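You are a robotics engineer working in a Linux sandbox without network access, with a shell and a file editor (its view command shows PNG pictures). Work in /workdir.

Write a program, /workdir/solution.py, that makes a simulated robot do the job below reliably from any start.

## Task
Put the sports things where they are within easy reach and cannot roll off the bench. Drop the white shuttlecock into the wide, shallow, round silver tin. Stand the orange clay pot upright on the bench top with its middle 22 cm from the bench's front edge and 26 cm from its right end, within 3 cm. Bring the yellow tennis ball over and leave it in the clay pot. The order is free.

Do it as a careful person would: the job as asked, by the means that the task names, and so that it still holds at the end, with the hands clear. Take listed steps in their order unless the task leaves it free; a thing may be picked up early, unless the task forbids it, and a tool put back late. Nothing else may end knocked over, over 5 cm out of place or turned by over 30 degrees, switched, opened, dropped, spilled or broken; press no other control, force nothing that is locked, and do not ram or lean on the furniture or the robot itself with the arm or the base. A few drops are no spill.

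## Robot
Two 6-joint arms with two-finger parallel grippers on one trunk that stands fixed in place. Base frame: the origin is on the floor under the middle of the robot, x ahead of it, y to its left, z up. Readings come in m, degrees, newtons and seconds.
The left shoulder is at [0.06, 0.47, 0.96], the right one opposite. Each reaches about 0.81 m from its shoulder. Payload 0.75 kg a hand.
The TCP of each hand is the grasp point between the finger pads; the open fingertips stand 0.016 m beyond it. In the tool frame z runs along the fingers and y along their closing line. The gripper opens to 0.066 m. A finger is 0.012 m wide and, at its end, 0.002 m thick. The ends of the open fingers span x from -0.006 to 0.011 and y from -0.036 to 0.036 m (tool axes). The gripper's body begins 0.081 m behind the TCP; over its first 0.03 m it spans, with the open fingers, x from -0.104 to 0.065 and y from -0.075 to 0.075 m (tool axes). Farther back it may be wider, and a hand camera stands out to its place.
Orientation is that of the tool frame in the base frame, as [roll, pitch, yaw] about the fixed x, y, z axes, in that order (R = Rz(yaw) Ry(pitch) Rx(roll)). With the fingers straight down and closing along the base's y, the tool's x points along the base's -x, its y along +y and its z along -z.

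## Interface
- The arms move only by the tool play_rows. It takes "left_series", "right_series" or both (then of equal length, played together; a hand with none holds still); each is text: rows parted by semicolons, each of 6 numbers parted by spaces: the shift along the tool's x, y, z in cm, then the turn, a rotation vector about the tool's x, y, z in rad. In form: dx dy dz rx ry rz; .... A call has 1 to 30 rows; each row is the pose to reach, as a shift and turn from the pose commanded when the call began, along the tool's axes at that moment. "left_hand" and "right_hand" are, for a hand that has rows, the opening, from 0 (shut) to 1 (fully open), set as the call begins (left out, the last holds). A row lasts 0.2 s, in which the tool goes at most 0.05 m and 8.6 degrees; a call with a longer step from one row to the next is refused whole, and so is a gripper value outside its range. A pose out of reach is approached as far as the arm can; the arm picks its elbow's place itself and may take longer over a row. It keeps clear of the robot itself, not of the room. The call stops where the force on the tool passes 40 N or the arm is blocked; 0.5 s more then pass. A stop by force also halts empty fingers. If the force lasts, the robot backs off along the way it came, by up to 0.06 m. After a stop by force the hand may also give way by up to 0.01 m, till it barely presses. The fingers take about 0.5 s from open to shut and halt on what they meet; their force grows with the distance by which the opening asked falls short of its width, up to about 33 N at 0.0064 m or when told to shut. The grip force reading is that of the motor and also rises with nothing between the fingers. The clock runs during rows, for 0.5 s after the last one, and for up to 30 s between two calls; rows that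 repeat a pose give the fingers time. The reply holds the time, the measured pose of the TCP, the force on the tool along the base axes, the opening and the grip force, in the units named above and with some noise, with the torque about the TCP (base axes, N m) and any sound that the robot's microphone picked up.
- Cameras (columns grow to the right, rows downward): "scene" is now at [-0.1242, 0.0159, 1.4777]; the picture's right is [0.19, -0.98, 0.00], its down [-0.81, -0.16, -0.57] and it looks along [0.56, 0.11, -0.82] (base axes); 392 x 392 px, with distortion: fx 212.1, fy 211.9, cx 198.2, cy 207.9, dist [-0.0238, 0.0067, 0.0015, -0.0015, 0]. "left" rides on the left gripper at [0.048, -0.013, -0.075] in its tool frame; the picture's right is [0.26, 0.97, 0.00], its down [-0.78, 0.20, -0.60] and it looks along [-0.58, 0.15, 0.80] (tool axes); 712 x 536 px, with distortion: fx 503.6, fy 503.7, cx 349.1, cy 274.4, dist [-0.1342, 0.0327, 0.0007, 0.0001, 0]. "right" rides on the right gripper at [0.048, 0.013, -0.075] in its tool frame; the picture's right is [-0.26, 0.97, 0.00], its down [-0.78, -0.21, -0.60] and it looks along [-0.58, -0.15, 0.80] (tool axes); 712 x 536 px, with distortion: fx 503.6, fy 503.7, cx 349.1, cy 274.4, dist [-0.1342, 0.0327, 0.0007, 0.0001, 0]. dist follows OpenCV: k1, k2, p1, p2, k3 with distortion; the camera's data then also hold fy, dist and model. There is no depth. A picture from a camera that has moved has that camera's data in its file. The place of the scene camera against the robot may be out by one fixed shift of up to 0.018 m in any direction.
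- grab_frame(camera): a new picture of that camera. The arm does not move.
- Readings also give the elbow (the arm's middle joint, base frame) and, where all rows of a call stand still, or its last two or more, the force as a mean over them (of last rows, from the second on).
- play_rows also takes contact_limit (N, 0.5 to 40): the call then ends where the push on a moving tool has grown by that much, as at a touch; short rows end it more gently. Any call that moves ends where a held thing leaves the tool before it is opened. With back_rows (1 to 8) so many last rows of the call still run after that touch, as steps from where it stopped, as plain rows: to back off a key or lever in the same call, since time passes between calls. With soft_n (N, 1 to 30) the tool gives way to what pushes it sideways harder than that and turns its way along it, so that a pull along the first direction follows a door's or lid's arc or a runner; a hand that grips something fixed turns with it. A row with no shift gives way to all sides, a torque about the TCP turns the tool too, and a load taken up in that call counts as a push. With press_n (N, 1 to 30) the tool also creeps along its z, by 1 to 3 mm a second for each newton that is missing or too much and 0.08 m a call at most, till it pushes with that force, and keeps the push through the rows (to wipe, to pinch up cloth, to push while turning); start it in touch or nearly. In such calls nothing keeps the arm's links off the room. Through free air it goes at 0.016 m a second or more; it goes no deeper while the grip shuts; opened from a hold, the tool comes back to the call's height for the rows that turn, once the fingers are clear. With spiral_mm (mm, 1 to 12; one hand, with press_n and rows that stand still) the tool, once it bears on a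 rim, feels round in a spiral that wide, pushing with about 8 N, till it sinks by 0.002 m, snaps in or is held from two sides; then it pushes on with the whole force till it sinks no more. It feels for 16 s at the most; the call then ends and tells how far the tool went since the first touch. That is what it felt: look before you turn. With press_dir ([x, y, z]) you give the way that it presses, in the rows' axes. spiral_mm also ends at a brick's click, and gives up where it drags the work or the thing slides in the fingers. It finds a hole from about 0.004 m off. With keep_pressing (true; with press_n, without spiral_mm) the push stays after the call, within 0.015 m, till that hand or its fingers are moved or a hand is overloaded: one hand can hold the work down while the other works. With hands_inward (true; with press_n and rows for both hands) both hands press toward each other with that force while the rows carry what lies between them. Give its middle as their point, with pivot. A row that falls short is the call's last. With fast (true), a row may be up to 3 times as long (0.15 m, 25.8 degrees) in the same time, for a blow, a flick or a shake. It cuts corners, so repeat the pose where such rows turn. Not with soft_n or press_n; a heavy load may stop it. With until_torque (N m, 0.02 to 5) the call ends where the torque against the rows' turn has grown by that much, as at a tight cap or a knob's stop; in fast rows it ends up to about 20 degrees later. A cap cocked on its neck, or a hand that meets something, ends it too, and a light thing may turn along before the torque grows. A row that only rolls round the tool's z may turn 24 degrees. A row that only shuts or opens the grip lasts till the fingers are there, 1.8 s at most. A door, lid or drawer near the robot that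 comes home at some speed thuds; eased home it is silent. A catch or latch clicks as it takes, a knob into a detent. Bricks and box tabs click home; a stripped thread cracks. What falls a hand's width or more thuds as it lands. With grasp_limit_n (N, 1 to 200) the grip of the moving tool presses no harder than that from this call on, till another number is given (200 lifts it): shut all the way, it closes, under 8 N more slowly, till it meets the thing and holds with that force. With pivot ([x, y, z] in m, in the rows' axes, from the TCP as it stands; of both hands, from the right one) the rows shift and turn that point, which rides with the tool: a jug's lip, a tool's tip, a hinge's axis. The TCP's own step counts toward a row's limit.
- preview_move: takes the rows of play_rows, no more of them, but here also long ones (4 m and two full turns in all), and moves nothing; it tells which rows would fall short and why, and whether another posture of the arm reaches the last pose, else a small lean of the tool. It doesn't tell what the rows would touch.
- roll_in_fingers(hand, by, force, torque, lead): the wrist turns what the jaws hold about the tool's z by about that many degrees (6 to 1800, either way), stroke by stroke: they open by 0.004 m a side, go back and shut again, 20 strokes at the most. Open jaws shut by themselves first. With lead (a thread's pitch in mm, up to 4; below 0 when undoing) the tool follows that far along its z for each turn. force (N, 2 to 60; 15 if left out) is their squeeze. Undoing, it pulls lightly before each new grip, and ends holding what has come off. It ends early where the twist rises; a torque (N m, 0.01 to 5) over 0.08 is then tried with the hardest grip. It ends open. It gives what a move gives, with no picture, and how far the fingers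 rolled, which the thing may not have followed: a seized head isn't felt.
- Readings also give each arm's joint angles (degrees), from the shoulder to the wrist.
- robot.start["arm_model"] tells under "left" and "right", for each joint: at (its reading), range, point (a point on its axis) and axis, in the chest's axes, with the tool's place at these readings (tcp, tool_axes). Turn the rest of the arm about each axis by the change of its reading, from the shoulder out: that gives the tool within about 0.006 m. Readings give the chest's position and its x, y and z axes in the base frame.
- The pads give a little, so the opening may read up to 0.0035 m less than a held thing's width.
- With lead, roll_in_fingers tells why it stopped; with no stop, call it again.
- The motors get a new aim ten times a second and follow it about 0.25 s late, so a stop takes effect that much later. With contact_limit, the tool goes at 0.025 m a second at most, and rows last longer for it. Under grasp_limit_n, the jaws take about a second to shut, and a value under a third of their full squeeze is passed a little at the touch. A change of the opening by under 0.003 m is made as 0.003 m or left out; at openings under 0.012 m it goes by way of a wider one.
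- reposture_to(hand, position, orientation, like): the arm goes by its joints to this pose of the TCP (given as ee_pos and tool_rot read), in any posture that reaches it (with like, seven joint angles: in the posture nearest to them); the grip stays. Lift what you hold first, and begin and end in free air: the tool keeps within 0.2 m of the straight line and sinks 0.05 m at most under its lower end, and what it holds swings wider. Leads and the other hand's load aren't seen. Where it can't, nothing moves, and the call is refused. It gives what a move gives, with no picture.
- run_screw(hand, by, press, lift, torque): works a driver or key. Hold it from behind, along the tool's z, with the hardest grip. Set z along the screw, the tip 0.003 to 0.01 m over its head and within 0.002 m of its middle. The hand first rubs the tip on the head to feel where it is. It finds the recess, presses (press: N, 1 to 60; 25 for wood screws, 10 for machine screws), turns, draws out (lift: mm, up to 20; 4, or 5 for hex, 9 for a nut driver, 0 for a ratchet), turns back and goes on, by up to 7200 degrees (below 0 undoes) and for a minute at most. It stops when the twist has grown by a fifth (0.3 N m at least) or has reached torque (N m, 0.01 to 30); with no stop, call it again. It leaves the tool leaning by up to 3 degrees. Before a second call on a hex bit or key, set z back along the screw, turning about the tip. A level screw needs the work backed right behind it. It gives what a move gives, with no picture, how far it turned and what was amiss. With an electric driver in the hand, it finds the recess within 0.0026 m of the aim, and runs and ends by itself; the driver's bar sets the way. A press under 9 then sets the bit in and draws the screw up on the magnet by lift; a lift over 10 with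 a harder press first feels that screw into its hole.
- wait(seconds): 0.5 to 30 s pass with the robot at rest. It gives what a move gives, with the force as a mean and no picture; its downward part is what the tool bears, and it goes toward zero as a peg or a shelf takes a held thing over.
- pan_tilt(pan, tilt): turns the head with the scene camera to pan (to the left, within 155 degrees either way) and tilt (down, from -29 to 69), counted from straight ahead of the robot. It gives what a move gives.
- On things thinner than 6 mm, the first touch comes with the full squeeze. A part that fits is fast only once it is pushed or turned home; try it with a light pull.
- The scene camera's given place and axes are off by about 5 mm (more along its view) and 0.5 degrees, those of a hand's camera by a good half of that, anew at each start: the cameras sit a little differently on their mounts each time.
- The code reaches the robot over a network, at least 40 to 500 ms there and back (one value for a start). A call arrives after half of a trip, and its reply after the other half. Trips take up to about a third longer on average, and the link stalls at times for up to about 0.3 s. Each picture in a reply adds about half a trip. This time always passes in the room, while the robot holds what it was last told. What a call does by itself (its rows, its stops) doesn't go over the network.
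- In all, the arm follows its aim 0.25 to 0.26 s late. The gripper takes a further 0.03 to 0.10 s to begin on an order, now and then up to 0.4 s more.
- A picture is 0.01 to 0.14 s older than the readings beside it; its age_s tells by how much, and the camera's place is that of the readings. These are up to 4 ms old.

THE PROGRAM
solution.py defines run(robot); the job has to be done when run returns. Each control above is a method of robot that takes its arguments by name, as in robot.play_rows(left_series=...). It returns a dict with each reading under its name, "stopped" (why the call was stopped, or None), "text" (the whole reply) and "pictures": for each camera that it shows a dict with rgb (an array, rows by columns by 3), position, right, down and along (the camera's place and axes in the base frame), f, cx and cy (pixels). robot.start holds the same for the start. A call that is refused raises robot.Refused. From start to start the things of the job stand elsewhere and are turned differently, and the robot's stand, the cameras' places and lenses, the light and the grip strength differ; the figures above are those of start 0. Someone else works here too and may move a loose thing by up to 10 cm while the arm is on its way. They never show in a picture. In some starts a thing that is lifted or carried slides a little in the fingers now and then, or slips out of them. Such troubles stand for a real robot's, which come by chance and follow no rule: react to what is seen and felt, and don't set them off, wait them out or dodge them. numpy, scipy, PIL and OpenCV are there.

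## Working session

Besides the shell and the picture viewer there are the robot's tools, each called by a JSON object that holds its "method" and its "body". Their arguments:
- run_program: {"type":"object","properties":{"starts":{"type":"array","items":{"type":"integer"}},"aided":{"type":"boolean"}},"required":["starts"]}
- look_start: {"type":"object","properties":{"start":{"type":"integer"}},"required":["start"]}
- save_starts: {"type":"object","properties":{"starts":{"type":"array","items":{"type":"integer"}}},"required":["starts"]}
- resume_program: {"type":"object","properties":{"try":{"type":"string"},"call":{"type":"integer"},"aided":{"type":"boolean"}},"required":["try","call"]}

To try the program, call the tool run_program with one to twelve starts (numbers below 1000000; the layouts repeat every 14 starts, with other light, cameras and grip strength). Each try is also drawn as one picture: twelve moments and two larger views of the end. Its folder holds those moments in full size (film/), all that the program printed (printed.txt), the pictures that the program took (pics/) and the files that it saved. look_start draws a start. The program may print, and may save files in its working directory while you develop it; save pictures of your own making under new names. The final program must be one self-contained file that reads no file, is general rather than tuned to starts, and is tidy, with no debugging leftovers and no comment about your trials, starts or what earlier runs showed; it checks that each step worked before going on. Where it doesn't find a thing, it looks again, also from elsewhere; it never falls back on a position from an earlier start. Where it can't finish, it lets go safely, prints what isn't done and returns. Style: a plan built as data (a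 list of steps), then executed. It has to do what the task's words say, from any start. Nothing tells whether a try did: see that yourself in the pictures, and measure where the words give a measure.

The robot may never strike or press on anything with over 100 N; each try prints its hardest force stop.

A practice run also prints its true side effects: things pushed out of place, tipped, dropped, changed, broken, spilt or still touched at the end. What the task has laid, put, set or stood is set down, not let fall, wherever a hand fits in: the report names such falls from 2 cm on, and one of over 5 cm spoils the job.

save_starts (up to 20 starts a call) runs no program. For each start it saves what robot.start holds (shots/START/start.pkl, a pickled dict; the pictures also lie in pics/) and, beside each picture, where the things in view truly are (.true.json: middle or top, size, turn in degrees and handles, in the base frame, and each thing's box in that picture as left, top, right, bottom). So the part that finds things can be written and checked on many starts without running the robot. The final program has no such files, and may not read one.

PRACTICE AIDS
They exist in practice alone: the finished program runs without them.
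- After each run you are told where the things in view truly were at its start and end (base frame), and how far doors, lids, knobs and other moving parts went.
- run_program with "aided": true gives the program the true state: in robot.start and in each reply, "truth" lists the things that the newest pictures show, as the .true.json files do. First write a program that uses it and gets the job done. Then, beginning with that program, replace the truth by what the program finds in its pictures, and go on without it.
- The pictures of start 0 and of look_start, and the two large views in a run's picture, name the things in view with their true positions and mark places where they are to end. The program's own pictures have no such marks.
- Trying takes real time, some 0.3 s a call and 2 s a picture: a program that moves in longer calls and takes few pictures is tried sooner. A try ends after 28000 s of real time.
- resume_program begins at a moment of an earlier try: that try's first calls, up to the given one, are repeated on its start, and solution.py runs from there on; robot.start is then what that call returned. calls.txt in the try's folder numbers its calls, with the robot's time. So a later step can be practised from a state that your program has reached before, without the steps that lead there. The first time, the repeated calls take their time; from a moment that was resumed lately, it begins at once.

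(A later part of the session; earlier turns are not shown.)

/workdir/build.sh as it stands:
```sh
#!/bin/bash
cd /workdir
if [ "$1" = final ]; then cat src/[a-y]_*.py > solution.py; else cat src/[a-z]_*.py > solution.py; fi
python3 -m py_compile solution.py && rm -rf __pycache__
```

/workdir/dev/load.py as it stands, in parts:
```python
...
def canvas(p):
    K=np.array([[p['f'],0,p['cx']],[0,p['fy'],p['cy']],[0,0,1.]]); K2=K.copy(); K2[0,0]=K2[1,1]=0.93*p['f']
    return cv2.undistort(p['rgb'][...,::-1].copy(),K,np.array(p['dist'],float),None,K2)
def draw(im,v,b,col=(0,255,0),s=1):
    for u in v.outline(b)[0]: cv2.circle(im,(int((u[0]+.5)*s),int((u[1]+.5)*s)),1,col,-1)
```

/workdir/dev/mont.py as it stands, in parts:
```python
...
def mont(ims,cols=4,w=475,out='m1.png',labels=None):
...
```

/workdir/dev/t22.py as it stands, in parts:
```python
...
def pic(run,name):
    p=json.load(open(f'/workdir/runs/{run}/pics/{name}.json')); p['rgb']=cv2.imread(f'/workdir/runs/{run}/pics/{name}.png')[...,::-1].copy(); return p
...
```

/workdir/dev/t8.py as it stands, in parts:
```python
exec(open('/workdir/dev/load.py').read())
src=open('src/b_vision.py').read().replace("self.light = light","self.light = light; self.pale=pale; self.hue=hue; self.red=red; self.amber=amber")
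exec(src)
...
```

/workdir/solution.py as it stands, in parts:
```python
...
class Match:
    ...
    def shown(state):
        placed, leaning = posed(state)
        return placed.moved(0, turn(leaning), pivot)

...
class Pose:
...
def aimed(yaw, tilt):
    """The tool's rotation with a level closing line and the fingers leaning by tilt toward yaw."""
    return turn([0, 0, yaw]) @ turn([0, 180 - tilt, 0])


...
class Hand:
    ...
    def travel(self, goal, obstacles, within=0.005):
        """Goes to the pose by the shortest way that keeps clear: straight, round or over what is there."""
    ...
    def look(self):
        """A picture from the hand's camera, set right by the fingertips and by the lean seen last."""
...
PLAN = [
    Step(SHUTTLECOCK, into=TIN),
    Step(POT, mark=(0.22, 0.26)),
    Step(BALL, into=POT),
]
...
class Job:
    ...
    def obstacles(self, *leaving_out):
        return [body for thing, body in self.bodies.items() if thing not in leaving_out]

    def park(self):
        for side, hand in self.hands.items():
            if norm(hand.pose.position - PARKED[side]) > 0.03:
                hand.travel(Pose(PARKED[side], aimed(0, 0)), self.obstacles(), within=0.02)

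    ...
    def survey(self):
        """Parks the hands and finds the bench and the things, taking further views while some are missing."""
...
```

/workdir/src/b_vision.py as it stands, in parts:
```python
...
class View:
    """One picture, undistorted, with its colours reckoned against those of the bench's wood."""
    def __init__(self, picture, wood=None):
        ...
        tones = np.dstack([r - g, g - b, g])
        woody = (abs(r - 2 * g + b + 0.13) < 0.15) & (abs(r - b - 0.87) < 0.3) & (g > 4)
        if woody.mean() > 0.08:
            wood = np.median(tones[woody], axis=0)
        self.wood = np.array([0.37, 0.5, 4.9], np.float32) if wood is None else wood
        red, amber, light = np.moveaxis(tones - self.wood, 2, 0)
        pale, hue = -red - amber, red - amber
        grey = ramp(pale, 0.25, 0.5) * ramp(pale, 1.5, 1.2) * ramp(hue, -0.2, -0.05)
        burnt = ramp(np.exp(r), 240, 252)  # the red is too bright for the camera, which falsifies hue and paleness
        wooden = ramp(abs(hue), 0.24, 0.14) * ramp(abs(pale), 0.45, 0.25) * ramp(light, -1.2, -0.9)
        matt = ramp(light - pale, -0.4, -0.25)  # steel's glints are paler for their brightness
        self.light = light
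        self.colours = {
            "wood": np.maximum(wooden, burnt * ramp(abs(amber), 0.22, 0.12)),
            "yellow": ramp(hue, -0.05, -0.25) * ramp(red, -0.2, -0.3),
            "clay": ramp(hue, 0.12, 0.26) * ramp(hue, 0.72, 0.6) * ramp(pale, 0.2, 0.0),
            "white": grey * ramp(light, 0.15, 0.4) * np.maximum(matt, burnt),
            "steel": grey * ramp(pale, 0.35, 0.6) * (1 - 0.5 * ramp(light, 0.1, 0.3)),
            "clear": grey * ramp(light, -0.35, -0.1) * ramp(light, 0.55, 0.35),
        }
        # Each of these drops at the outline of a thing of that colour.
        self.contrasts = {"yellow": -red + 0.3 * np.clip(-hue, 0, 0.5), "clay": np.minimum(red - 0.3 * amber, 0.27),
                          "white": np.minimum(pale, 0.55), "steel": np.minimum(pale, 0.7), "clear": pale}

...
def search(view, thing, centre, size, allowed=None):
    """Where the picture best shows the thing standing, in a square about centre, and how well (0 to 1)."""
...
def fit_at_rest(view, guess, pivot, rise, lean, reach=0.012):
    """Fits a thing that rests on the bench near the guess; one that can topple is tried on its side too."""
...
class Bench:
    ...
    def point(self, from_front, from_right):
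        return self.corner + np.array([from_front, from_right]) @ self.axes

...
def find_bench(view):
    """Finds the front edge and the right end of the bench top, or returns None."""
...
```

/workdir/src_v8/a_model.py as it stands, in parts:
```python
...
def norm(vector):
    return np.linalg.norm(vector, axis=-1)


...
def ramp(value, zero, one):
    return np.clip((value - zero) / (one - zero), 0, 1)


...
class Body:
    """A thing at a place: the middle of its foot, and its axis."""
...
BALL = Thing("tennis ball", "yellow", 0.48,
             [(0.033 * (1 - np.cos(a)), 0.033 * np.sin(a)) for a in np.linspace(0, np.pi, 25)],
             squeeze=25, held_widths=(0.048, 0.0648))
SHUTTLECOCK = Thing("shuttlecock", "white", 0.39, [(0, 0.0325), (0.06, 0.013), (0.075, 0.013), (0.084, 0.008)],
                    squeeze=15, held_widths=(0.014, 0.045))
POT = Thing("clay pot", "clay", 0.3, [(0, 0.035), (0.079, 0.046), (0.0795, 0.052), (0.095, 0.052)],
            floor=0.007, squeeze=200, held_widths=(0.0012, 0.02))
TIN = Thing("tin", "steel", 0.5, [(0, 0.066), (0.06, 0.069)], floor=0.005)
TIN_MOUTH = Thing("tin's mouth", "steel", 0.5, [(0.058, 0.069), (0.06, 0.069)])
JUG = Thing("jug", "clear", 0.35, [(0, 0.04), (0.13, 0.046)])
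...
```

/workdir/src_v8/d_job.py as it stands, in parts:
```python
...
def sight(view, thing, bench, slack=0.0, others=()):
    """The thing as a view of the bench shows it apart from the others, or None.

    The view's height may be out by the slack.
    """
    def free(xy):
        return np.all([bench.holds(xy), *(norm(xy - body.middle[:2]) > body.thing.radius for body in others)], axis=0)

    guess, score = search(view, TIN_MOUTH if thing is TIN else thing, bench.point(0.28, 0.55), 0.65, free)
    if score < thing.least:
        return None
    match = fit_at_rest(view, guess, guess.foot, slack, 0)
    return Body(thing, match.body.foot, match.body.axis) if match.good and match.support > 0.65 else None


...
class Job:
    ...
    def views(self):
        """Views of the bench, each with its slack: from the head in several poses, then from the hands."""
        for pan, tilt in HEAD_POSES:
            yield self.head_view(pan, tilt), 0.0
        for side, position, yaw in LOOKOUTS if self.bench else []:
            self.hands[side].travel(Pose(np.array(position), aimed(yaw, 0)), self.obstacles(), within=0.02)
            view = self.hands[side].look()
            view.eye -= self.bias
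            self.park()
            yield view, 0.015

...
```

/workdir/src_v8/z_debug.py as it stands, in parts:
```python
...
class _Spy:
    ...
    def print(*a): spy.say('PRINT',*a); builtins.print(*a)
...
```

```bash
cd /workdir && python3 - <<'EOF'
p='src/b_vision.py'; s=open(p).read()
s=s.replace('''        burnt = ramp(np.exp(r), 240, 252)  # the red is too bright for the camera, which falsifies hue and paleness
''','''        burnt_red, burnt_green = ramp(np.exp([r, g]), 240, 252)  # too bright for the camera, which falsifies the hue
''')
s=s.replace('burnt * ramp(abs(amber)','burnt_red * ramp(abs(amber)').replace('np.maximum(matt, burnt)','np.maximum(matt, burnt_red)')
s=s.replace('''ramp(hue, -0.05, -0.25) * ramp(red, -0.2, -0.3),''','''ramp(hue, -0.05, -0.25) * np.maximum(ramp(red, -0.2, -0.3), burnt_green),''')
open(p,'w').write(s)
EOF
cat > dev/t41.py <<'EOF'
exec(open('/workdir/dev/t38.py').read().split("def probe")[0])
np.set_printoptions(precision=2)
run='030_start7003'; B=find_bench(View(pic(run,'005_scene')))
hv=View(pic(run,'005_scene')); ref={t:sight(hv,t,B) for t in (TIN,POT,JUG,SHUTTLECOCK,BALL)}
print({t.name:b.foot for t,b in ref.items()})
ims=[]
for n in ('012_right','016_left','020_left'):
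    p=pic(run,n); v=View(p); im=canvas(p); print(n,v.wood)
    for t,b in ref.items():
        draw(im,v,b,(255,0,0))
        g,s=search(v,TIN_MOUTH if t is TIN else t,B.point(.28,.55),.65,B.holds); m=fit_at_rest(v,g,g.foot,0.015,0)
        print('   ',t.name,'score %.2f'%s,'off',(m.body.foot-b.foot)*100,'rise %.3f view %.2f sup %.2f'%(m.rise,m.in_view,m.support),m.good,m.body.upright)
        if s>t.least: draw(im,v,m.body)
    ims.append(im)
mont(ims,3,660,out='/workdir/m1.png')
EOF
python3 dev/t41.py
```

```text
{'tin': array([0.54, 0.12, 0.86]), 'clay pot': array([ 0.5 , -0.32,  0.86]), 'jug': array([ 0.55, -0.04,  0.86]), 'shuttlecock': array([0.32, 0.15, 0.86]), 'tennis ball': array([0.38, 0.01, 0.86])}
012_right [0.35 0.5  4.97]
    tin score 0.59 off [-2.97  2.95  2.24] rise 0.022 view 0.88 sup 0.24 False True
    clay pot score 0.72 off [-1.8   1.46  0.39] rise 0.004 view 1.00 sup 0.89 True True
    jug score 0.51 off [ 1.33 16.24 -2.57] rise -0.026 view 0.77 sup 0.42 False True
    shuttlecock score 0.67 off [-1.    0.75  4.76] rise 0.048 view 1.00 sup 1.00 False True
    tennis ball score 0.68 off [-1.42  1.16  3.45] rise 0.034 view 1.00 sup 1.00 False True
016_left [0.35 0.47 5.05]
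    tin score 0.86 off [-0.79  2.53  0.31] rise 0.003 view 1.00 sup 0.98 True True
    clay pot score 0.42 off [-1.62  5.45 -0.95] rise -0.009 view 0.43 sup 1.00 True True
    jug score 0.30 off [ 1.36 15.96  0.42] rise 0.004 view 1.00 sup 0.18 False True
    shuttlecock score 0.21 off [-7.44 19.16  0.  ] rise 0.000 view 0.52 sup 0.00 False True
    tennis ball score 0.59 off [ -8.43 -29.24   1.31] rise 0.013 view 0.77 sup 0.52 False True
020_left [0.37 0.51 4.8 ]
    tin score 0.50 off [18.66 37.48  0.84] rise 0.008 view 0.69 sup 0.15 False True
    clay pot score 0.02 off [-5.94 66.88  0.  ] rise 0.000 view 0.59 sup 0.00 False True
    jug score 0.28 off [-35.99  63.61   0.  ] rise 0.000 view 0.47 sup 0.00 False True
    shuttlecock score 0.03 off [-6.64 29.16  0.  ] rise 0.000 view 0.40 sup 0.00 False True
    tennis ball score 0.53 off [-7.08 42.13  8.24] rise 0.082 view 0.72 sup 0.73 False True
```

View /workdir/m1.png

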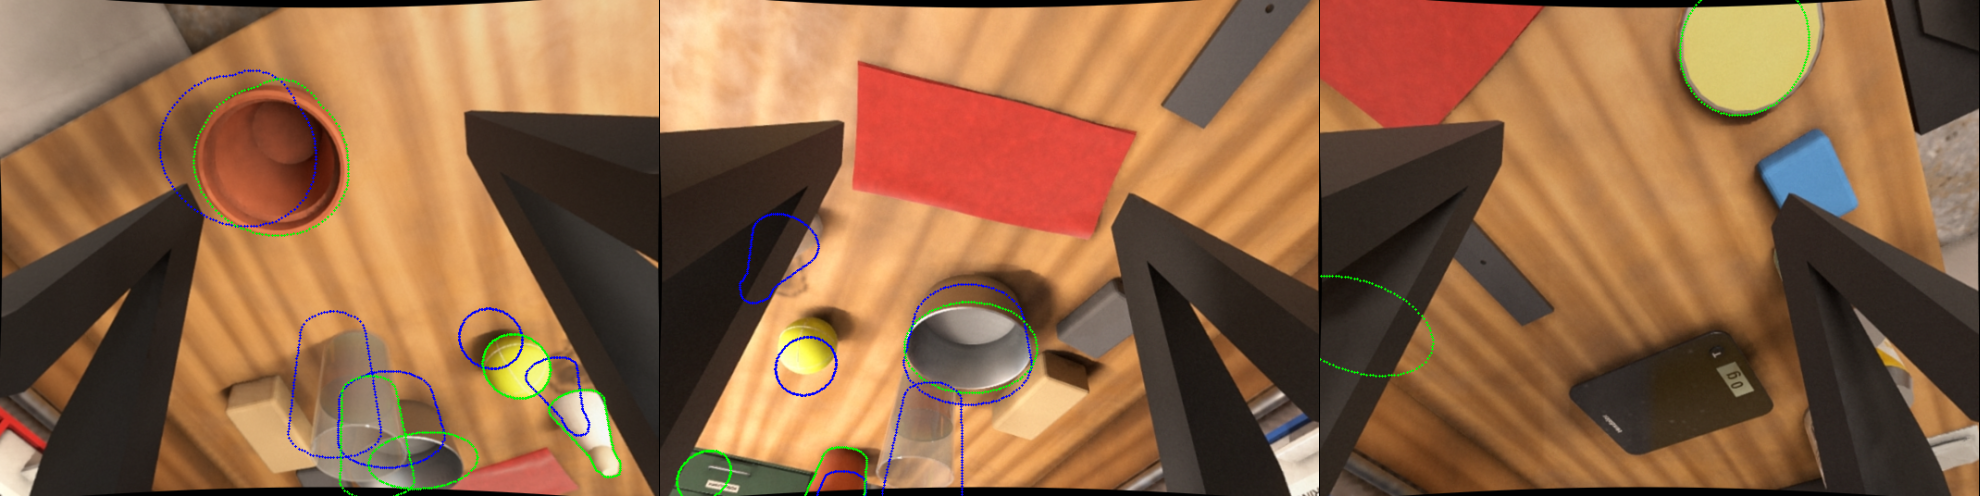

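```bash
cd /workdir && python3 - <<'EOF'
p='src/d_job.py'; s=open(p).read()
s=s.replace('''    The view's height may be out by the slack.
''','''    The view may lean by about as many degrees as the slack.
''')
s=s.replace('''    match = fit_at_rest(view, guess, guess.foot, slack, 0)
    return Body(thing, match.body.foot, match.body.axis) if match.good and match.support > 0.65 else None
''','''    match = fit_at_rest(view, guess, view.eye, 0, slack)
    sure = match.good and match.support > 0.65 and norm(match.lean) <= 4 * slack
    return Body(thing, match.body.foot, match.body.axis) if sure else None
''')
s=s.replace("yield view, 0.015","yield view, 2.5")
open(p,'w').write(s)
EOF
cat src/z_debug.py; ls hooks; cat dev/probe.py; cat > dev/t41b.py <<'EOF'
exec(open('/workdir/dev/t38.py').read().split("def probe")[0])
np.set_printoptions(precision=2)
run='030_start7003'; B=find_bench(View(pic(run,'005_scene')))
hv=View(pic(run,'005_scene')); ref={t:sight(hv,t,B) for t in (TIN,POT,JUG,SHUTTLECOCK,BALL)}
for n in ('012_right','016_left','020_left'):
    p=pic(run,n); v=View(p); print(n,v.wood)
    for t,b in ref.items():
        g,s=search(v,TIN_MOUTH if t is TIN else t,B.point(.28,.55),.65,B.holds); m=fit_at_rest(v,g,v.eye,0,2.5)
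        print('   ',t.name,'score %.2f'%s,'off',(m.body.foot-b.foot)*100,'lean',m.lean,'view %.2f sup %.2f'%(m.in_view,m.support),m.good,m.body.upright)
EOF
python3 dev/t41b.py
```

```text
# ---- development wrapper
import pickle as _pk, time as _tm, traceback as _tb
np.set_printoptions(precision=1, suppress=True, linewidth=200)
_NAMES={'tennis ball':'tennis ball','shuttlecock':'shuttlecock','clay pot':'clay pot','tin':'chain bath tin',"tin's mouth":'chain bath tin','jug':'oil measuring jug'}
class _Spy:
    def __init__(s,r):
        s.r=r; s.start=r.start; s.Refused=r.Refused; s.last=dict(r.start); s.truth={}; s.log=[]; s.n=0; s.lines=[]; s.note(r.start); s.fits=[]
    def note(s,rep):
        s.last.update(rep)
        for t in rep.get('truth') or []:
            if 'centre' in t and t['name'] in _NAMES.values():
                old=s.truth.get(t['name'])
                if old and (norm(np.subtract(old['centre'],t['centre']))>0.0025 or abs(old.get('tilt',0)-t.get('tilt',0))>2): s.say('      TRUTH',t['name'],t['centre'],'tilt',t.get('tilt'))
                s.truth[t['name']]=t
    def say(s,*a): s.lines.append(' '.join(map(str,a)))
    def __getattr__(s,name):
        def f(**k):
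            rep=getattr(s.r,name)(**k); s.n+=name!='grab_frame'
            if name=='play_rows':
                h='left' if 'left_series' in k else 'right'; rows=k[h+'_series'].split(';')
                s.say('  #%d t%.0f %s n%d d'%(s.n,rep['t'],h[0],len(rows)),np.array(rows[-1].split(),float)[:3]*10,'p',np.array(rep[h+'_ee_pos'])*1000,'F',rep[h+'_ft_force'],'T%.2f'%norm(rep[h+'_torque']),'w',rep[h+'_gripper_width'],rep[h+'_gripper_force'],'s%.0f'%(1000*norm(np.array(rep[h+'_ee_pos'])-SHOULDERS[h]-0.2*Rotation.from_euler('xyz',rep[h+'_tool_rot'],degrees=True).as_matrix()[:,2])),rep['stopped'] or '',*[f'{a}={b}' for a,b in rep.items() if 'sound' in a or 'heard' in a])
                if rep['stopped']: s.say(rep['text'][:400])
            s.note(rep)
            if name=='grab_frame':
                s.log.append(({a:b for a,b in s.last.items() if a not in('pictures','truth','text')},k['camera'],rep['pictures'][k['camera']],dict(s.truth)))
                s.say('  PIC',len(s.log)-1,k['camera'])
            return rep
        return f
_run,_fit,_search=run,fit,search
def run(robot):
    global fit,search,print
    spy=_Spy(robot); t0=_tm.time()
    def fit(view,body,pivot,*a,**k):
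        m=_fit(view,body,pivot,*a,**k); t=spy.truth.get(_NAMES[body.thing.name]); sh=m.body.moved(0,turn(m.lean),pivot)
        spy.fits.append((len(spy.log)-1,body.thing.name,view.outline(sh)[0],m.good))
        if m.body.upright or m.good:
            mid=sh.middle if 'slide' in k else m.body.middle
            spy.say('    fit',body.thing.name,'held' if 'slide' in k else '','' if m.body.upright else 'LYING','sup %.2f view %.2f'%(m.support,m.in_view),'at',mid*1000,'chg',(mid-body.middle)*1000,'lean',m.lean[:2],*(['err',(mid-t['centre'])*1000] if t else []))
        return m
    def search(view,thing,*a,**k):
        b,sc=_search(view,thing,*a,**k); spy.say('    search',thing.name,b.foot[:2]*1000,'%.2f'%sc); return b,sc
    import builtins
    def print(*a): spy.say('PRINT',*a); builtins.print(*a)
    for n in 'survey attempt approach watch_others pick_up put_down put_into set_aside'.split():
        def wrap(f,n=n):
            def g(*a,**k):
                spy.say('>',n,*[x for x in a[1:] if isinstance(x,Step)]); r=f(*a,**k)
                if n=='approach': spy.say('    choice',r[0].side,'tilt %.0f'%np.degrees(np.arccos(-r[1][2,2])),'yaw %.0f'%np.degrees(np.arctan2(-r[1][0,1],r[1][1,1])),r[2])
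                if n=='survey' and a[0].bench: spy.say('    mark',a[0].bench.point(.22,.26)*1000,'bias',a[0].bias*1000)
                return r
            return g
        setattr(Job,n,wrap(getattr(Job,n)))
    _lg=Job.let_go
    def lg(h): spy.say('> let_go', 'tilt %.0f'%np.degrees(np.arccos(-h.pose.pointing[2]))); _lg(h)
    Job.let_go=staticmethod(lg)
    _cov=View.covered
    def cov(v,c,p): r=_cov(v,c,p); spy.say('    inside',c,'%.2f'%r); return r
    View.covered=cov
    if '_prelude' in globals(): _prelude(spy)
    try: _run(spy)
    finally:
        open('trace.txt','w').write('\n'.join(spy.lines)+'\n')
        _pk.dump((spy.log,spy.fits),open('log.pkl','wb'))
drop_ball.py
hidden.py
paths.py
sweep.py
watch.py
def run(robot):
    print("\n".join(l for l in robot.start["text"].splitlines() if l.startswith(("right", "stop"))))
    r = robot.grab_frame(camera="scene")
    for t in r.get("truth") or []:
        if t["name"] in ("clay pot", "tennis ball", "oil measuring jug"):
            print({k: v for k, v in t.items() if k != "box"})
    robot.grab_frame(camera="right")
012_right [0.35 0.5  4.97]
    tin score 0.59 off [-0.32  0.53  0.  ] lean [3.44 1.73 0.  ] view 0.70 sup 0.72 True True
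    clay pot score 0.72 off [-1.51 -0.04  0.  ] lean [2.99 0.63 0.  ] view 1.00 sup 0.96 True True
    jug score 0.51 off [ 2.89 17.78  0.  ] lean [-2.36  2.51  0.  ] view 0.80 sup 0.42 False True
    shuttlecock score 0.67 off [-0.26 -1.98  0.  ] lean [4.9  1.34 0.  ] view 1.00 sup 1.00 True True
    tennis ball score 0.68 off [-0.61 -1.39  0.  ] lean [4.67 1.49 0.  ] view 1.00 sup 1.00 True True
016_left [0.35 0.47 5.05]
    tin score 0.86 off [-0.11  1.76  0.  ] lean [0.18 1.01 0.  ] view 1.00 sup 1.00 True True
    clay pot score 0.42 off [-1.67  4.67  0.  ] lean [ 0.89 -0.15  0.  ] view 0.44 sup 0.98 True True
    jug score 0.30 off [ 1.48 17.11  0.  ] lean [-1.56  0.8   0.  ] view 1.00 sup 0.18 False True
    shuttlecock score 0.21 off [-7.44 19.16  0.  ] lean [0. 0. 0.] view 0.52 sup 0.00 False True
    tennis ball score 0.59 off [ -7.07 -30.39   0.  ] lean [-0.19  2.77  0.  ] view 0.79 sup 0.52 False True
020_left [0.37 0.51 4.8 ]
    tin score 0.50 off [19.04 37.09  0.  ] lean [1.95 0.15 0.  ] view 0.72 sup 0.17 False True
    clay pot score 0.02 off [-5.94 66.88  0.  ] lean [0. 0. 0.] view 0.59 sup 0.00 False True
    jug score 0.28 off [-35.99  63.61   0.  ] lean [0. 0. 0.] view 0.47 sup 0.00 False True
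    shuttlecock score 0.03 off [-6.64 29.16  0.  ] lean [0. 0. 0.] view 0.40 sup 0.00 False True
    tennis ball score 0.53 off [-5.8  44.11  0.  ] lean [0.54 1.29 0.  ] view 0.89 sup 0.33 False True
```

```bash
cd /workdir && cat hooks/hidden.py; cat > hooks/lookouts.py <<'EOF'

# ---- probe: what each lookout pose shows, against the head's view
def run(robot):
    np.set_printoptions(precision=1, suppress=True, linewidth=200)
    job = Job(robot, PLAN); job.survey(); ref = dict(job.sighted)
    print({t.name: (b.foot[:2]*100).round() for t, b in ref.items()})
    for side, position, yaw in [("right", [0.42, -0.36, 1.15], 80), ("left", [0.42, 0.42, 1.15], -80), ("right", [0.27, -0.3, 1.15], 65), ("left", [0.27, 0.38, 1.15], -65), ("right", [0.3, -0.25, 1.15], -10)]:
        hand = job.hands[side]
        hand.travel(Pose(np.array(position), aimed(yaw, 0)), job.obstacles(), within=0.02)
        view = hand.look(); job.park(); shown = {}; out = []
        for thing in (TIN, POT, JUG, SHUTTLECOCK, BALL):
            body = sight(view, thing, job.bench, 2.5, shown.values())
            if body: shown[thing] = body
            out.append("%s %s" % (thing.name[:4], "%4.1f%s" % (100*norm(body.middle-ref[thing].middle), "" if body.upright else "L") if body and thing in ref else "  - "))
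        print("LOOK", side, position, yaw, " | ".join(out))
EOF
./build.sh final && cat hooks/lookouts.py >> solution.py
```

```text
def _prelude(spy):
    """dev only: the vessel is believed to be nearer than it is, so that the hand hides it"""
    st={'moved':set()}
    _lu=Job.line_up
    def lu(j,hand,vessel):
        if vessel not in st['moved']:
            st['moved'].add(vessel); spy.say('HOOK vessel thought elsewhere')
            d=np.array([-0.085,0.0,0])
            j.sighted[vessel]=j.sighted[vessel].moved(d); j.bodies[vessel]=j.bodies[vessel].moved(d)
        return _lu(j,hand,vessel)
    Job.line_up=lu
```

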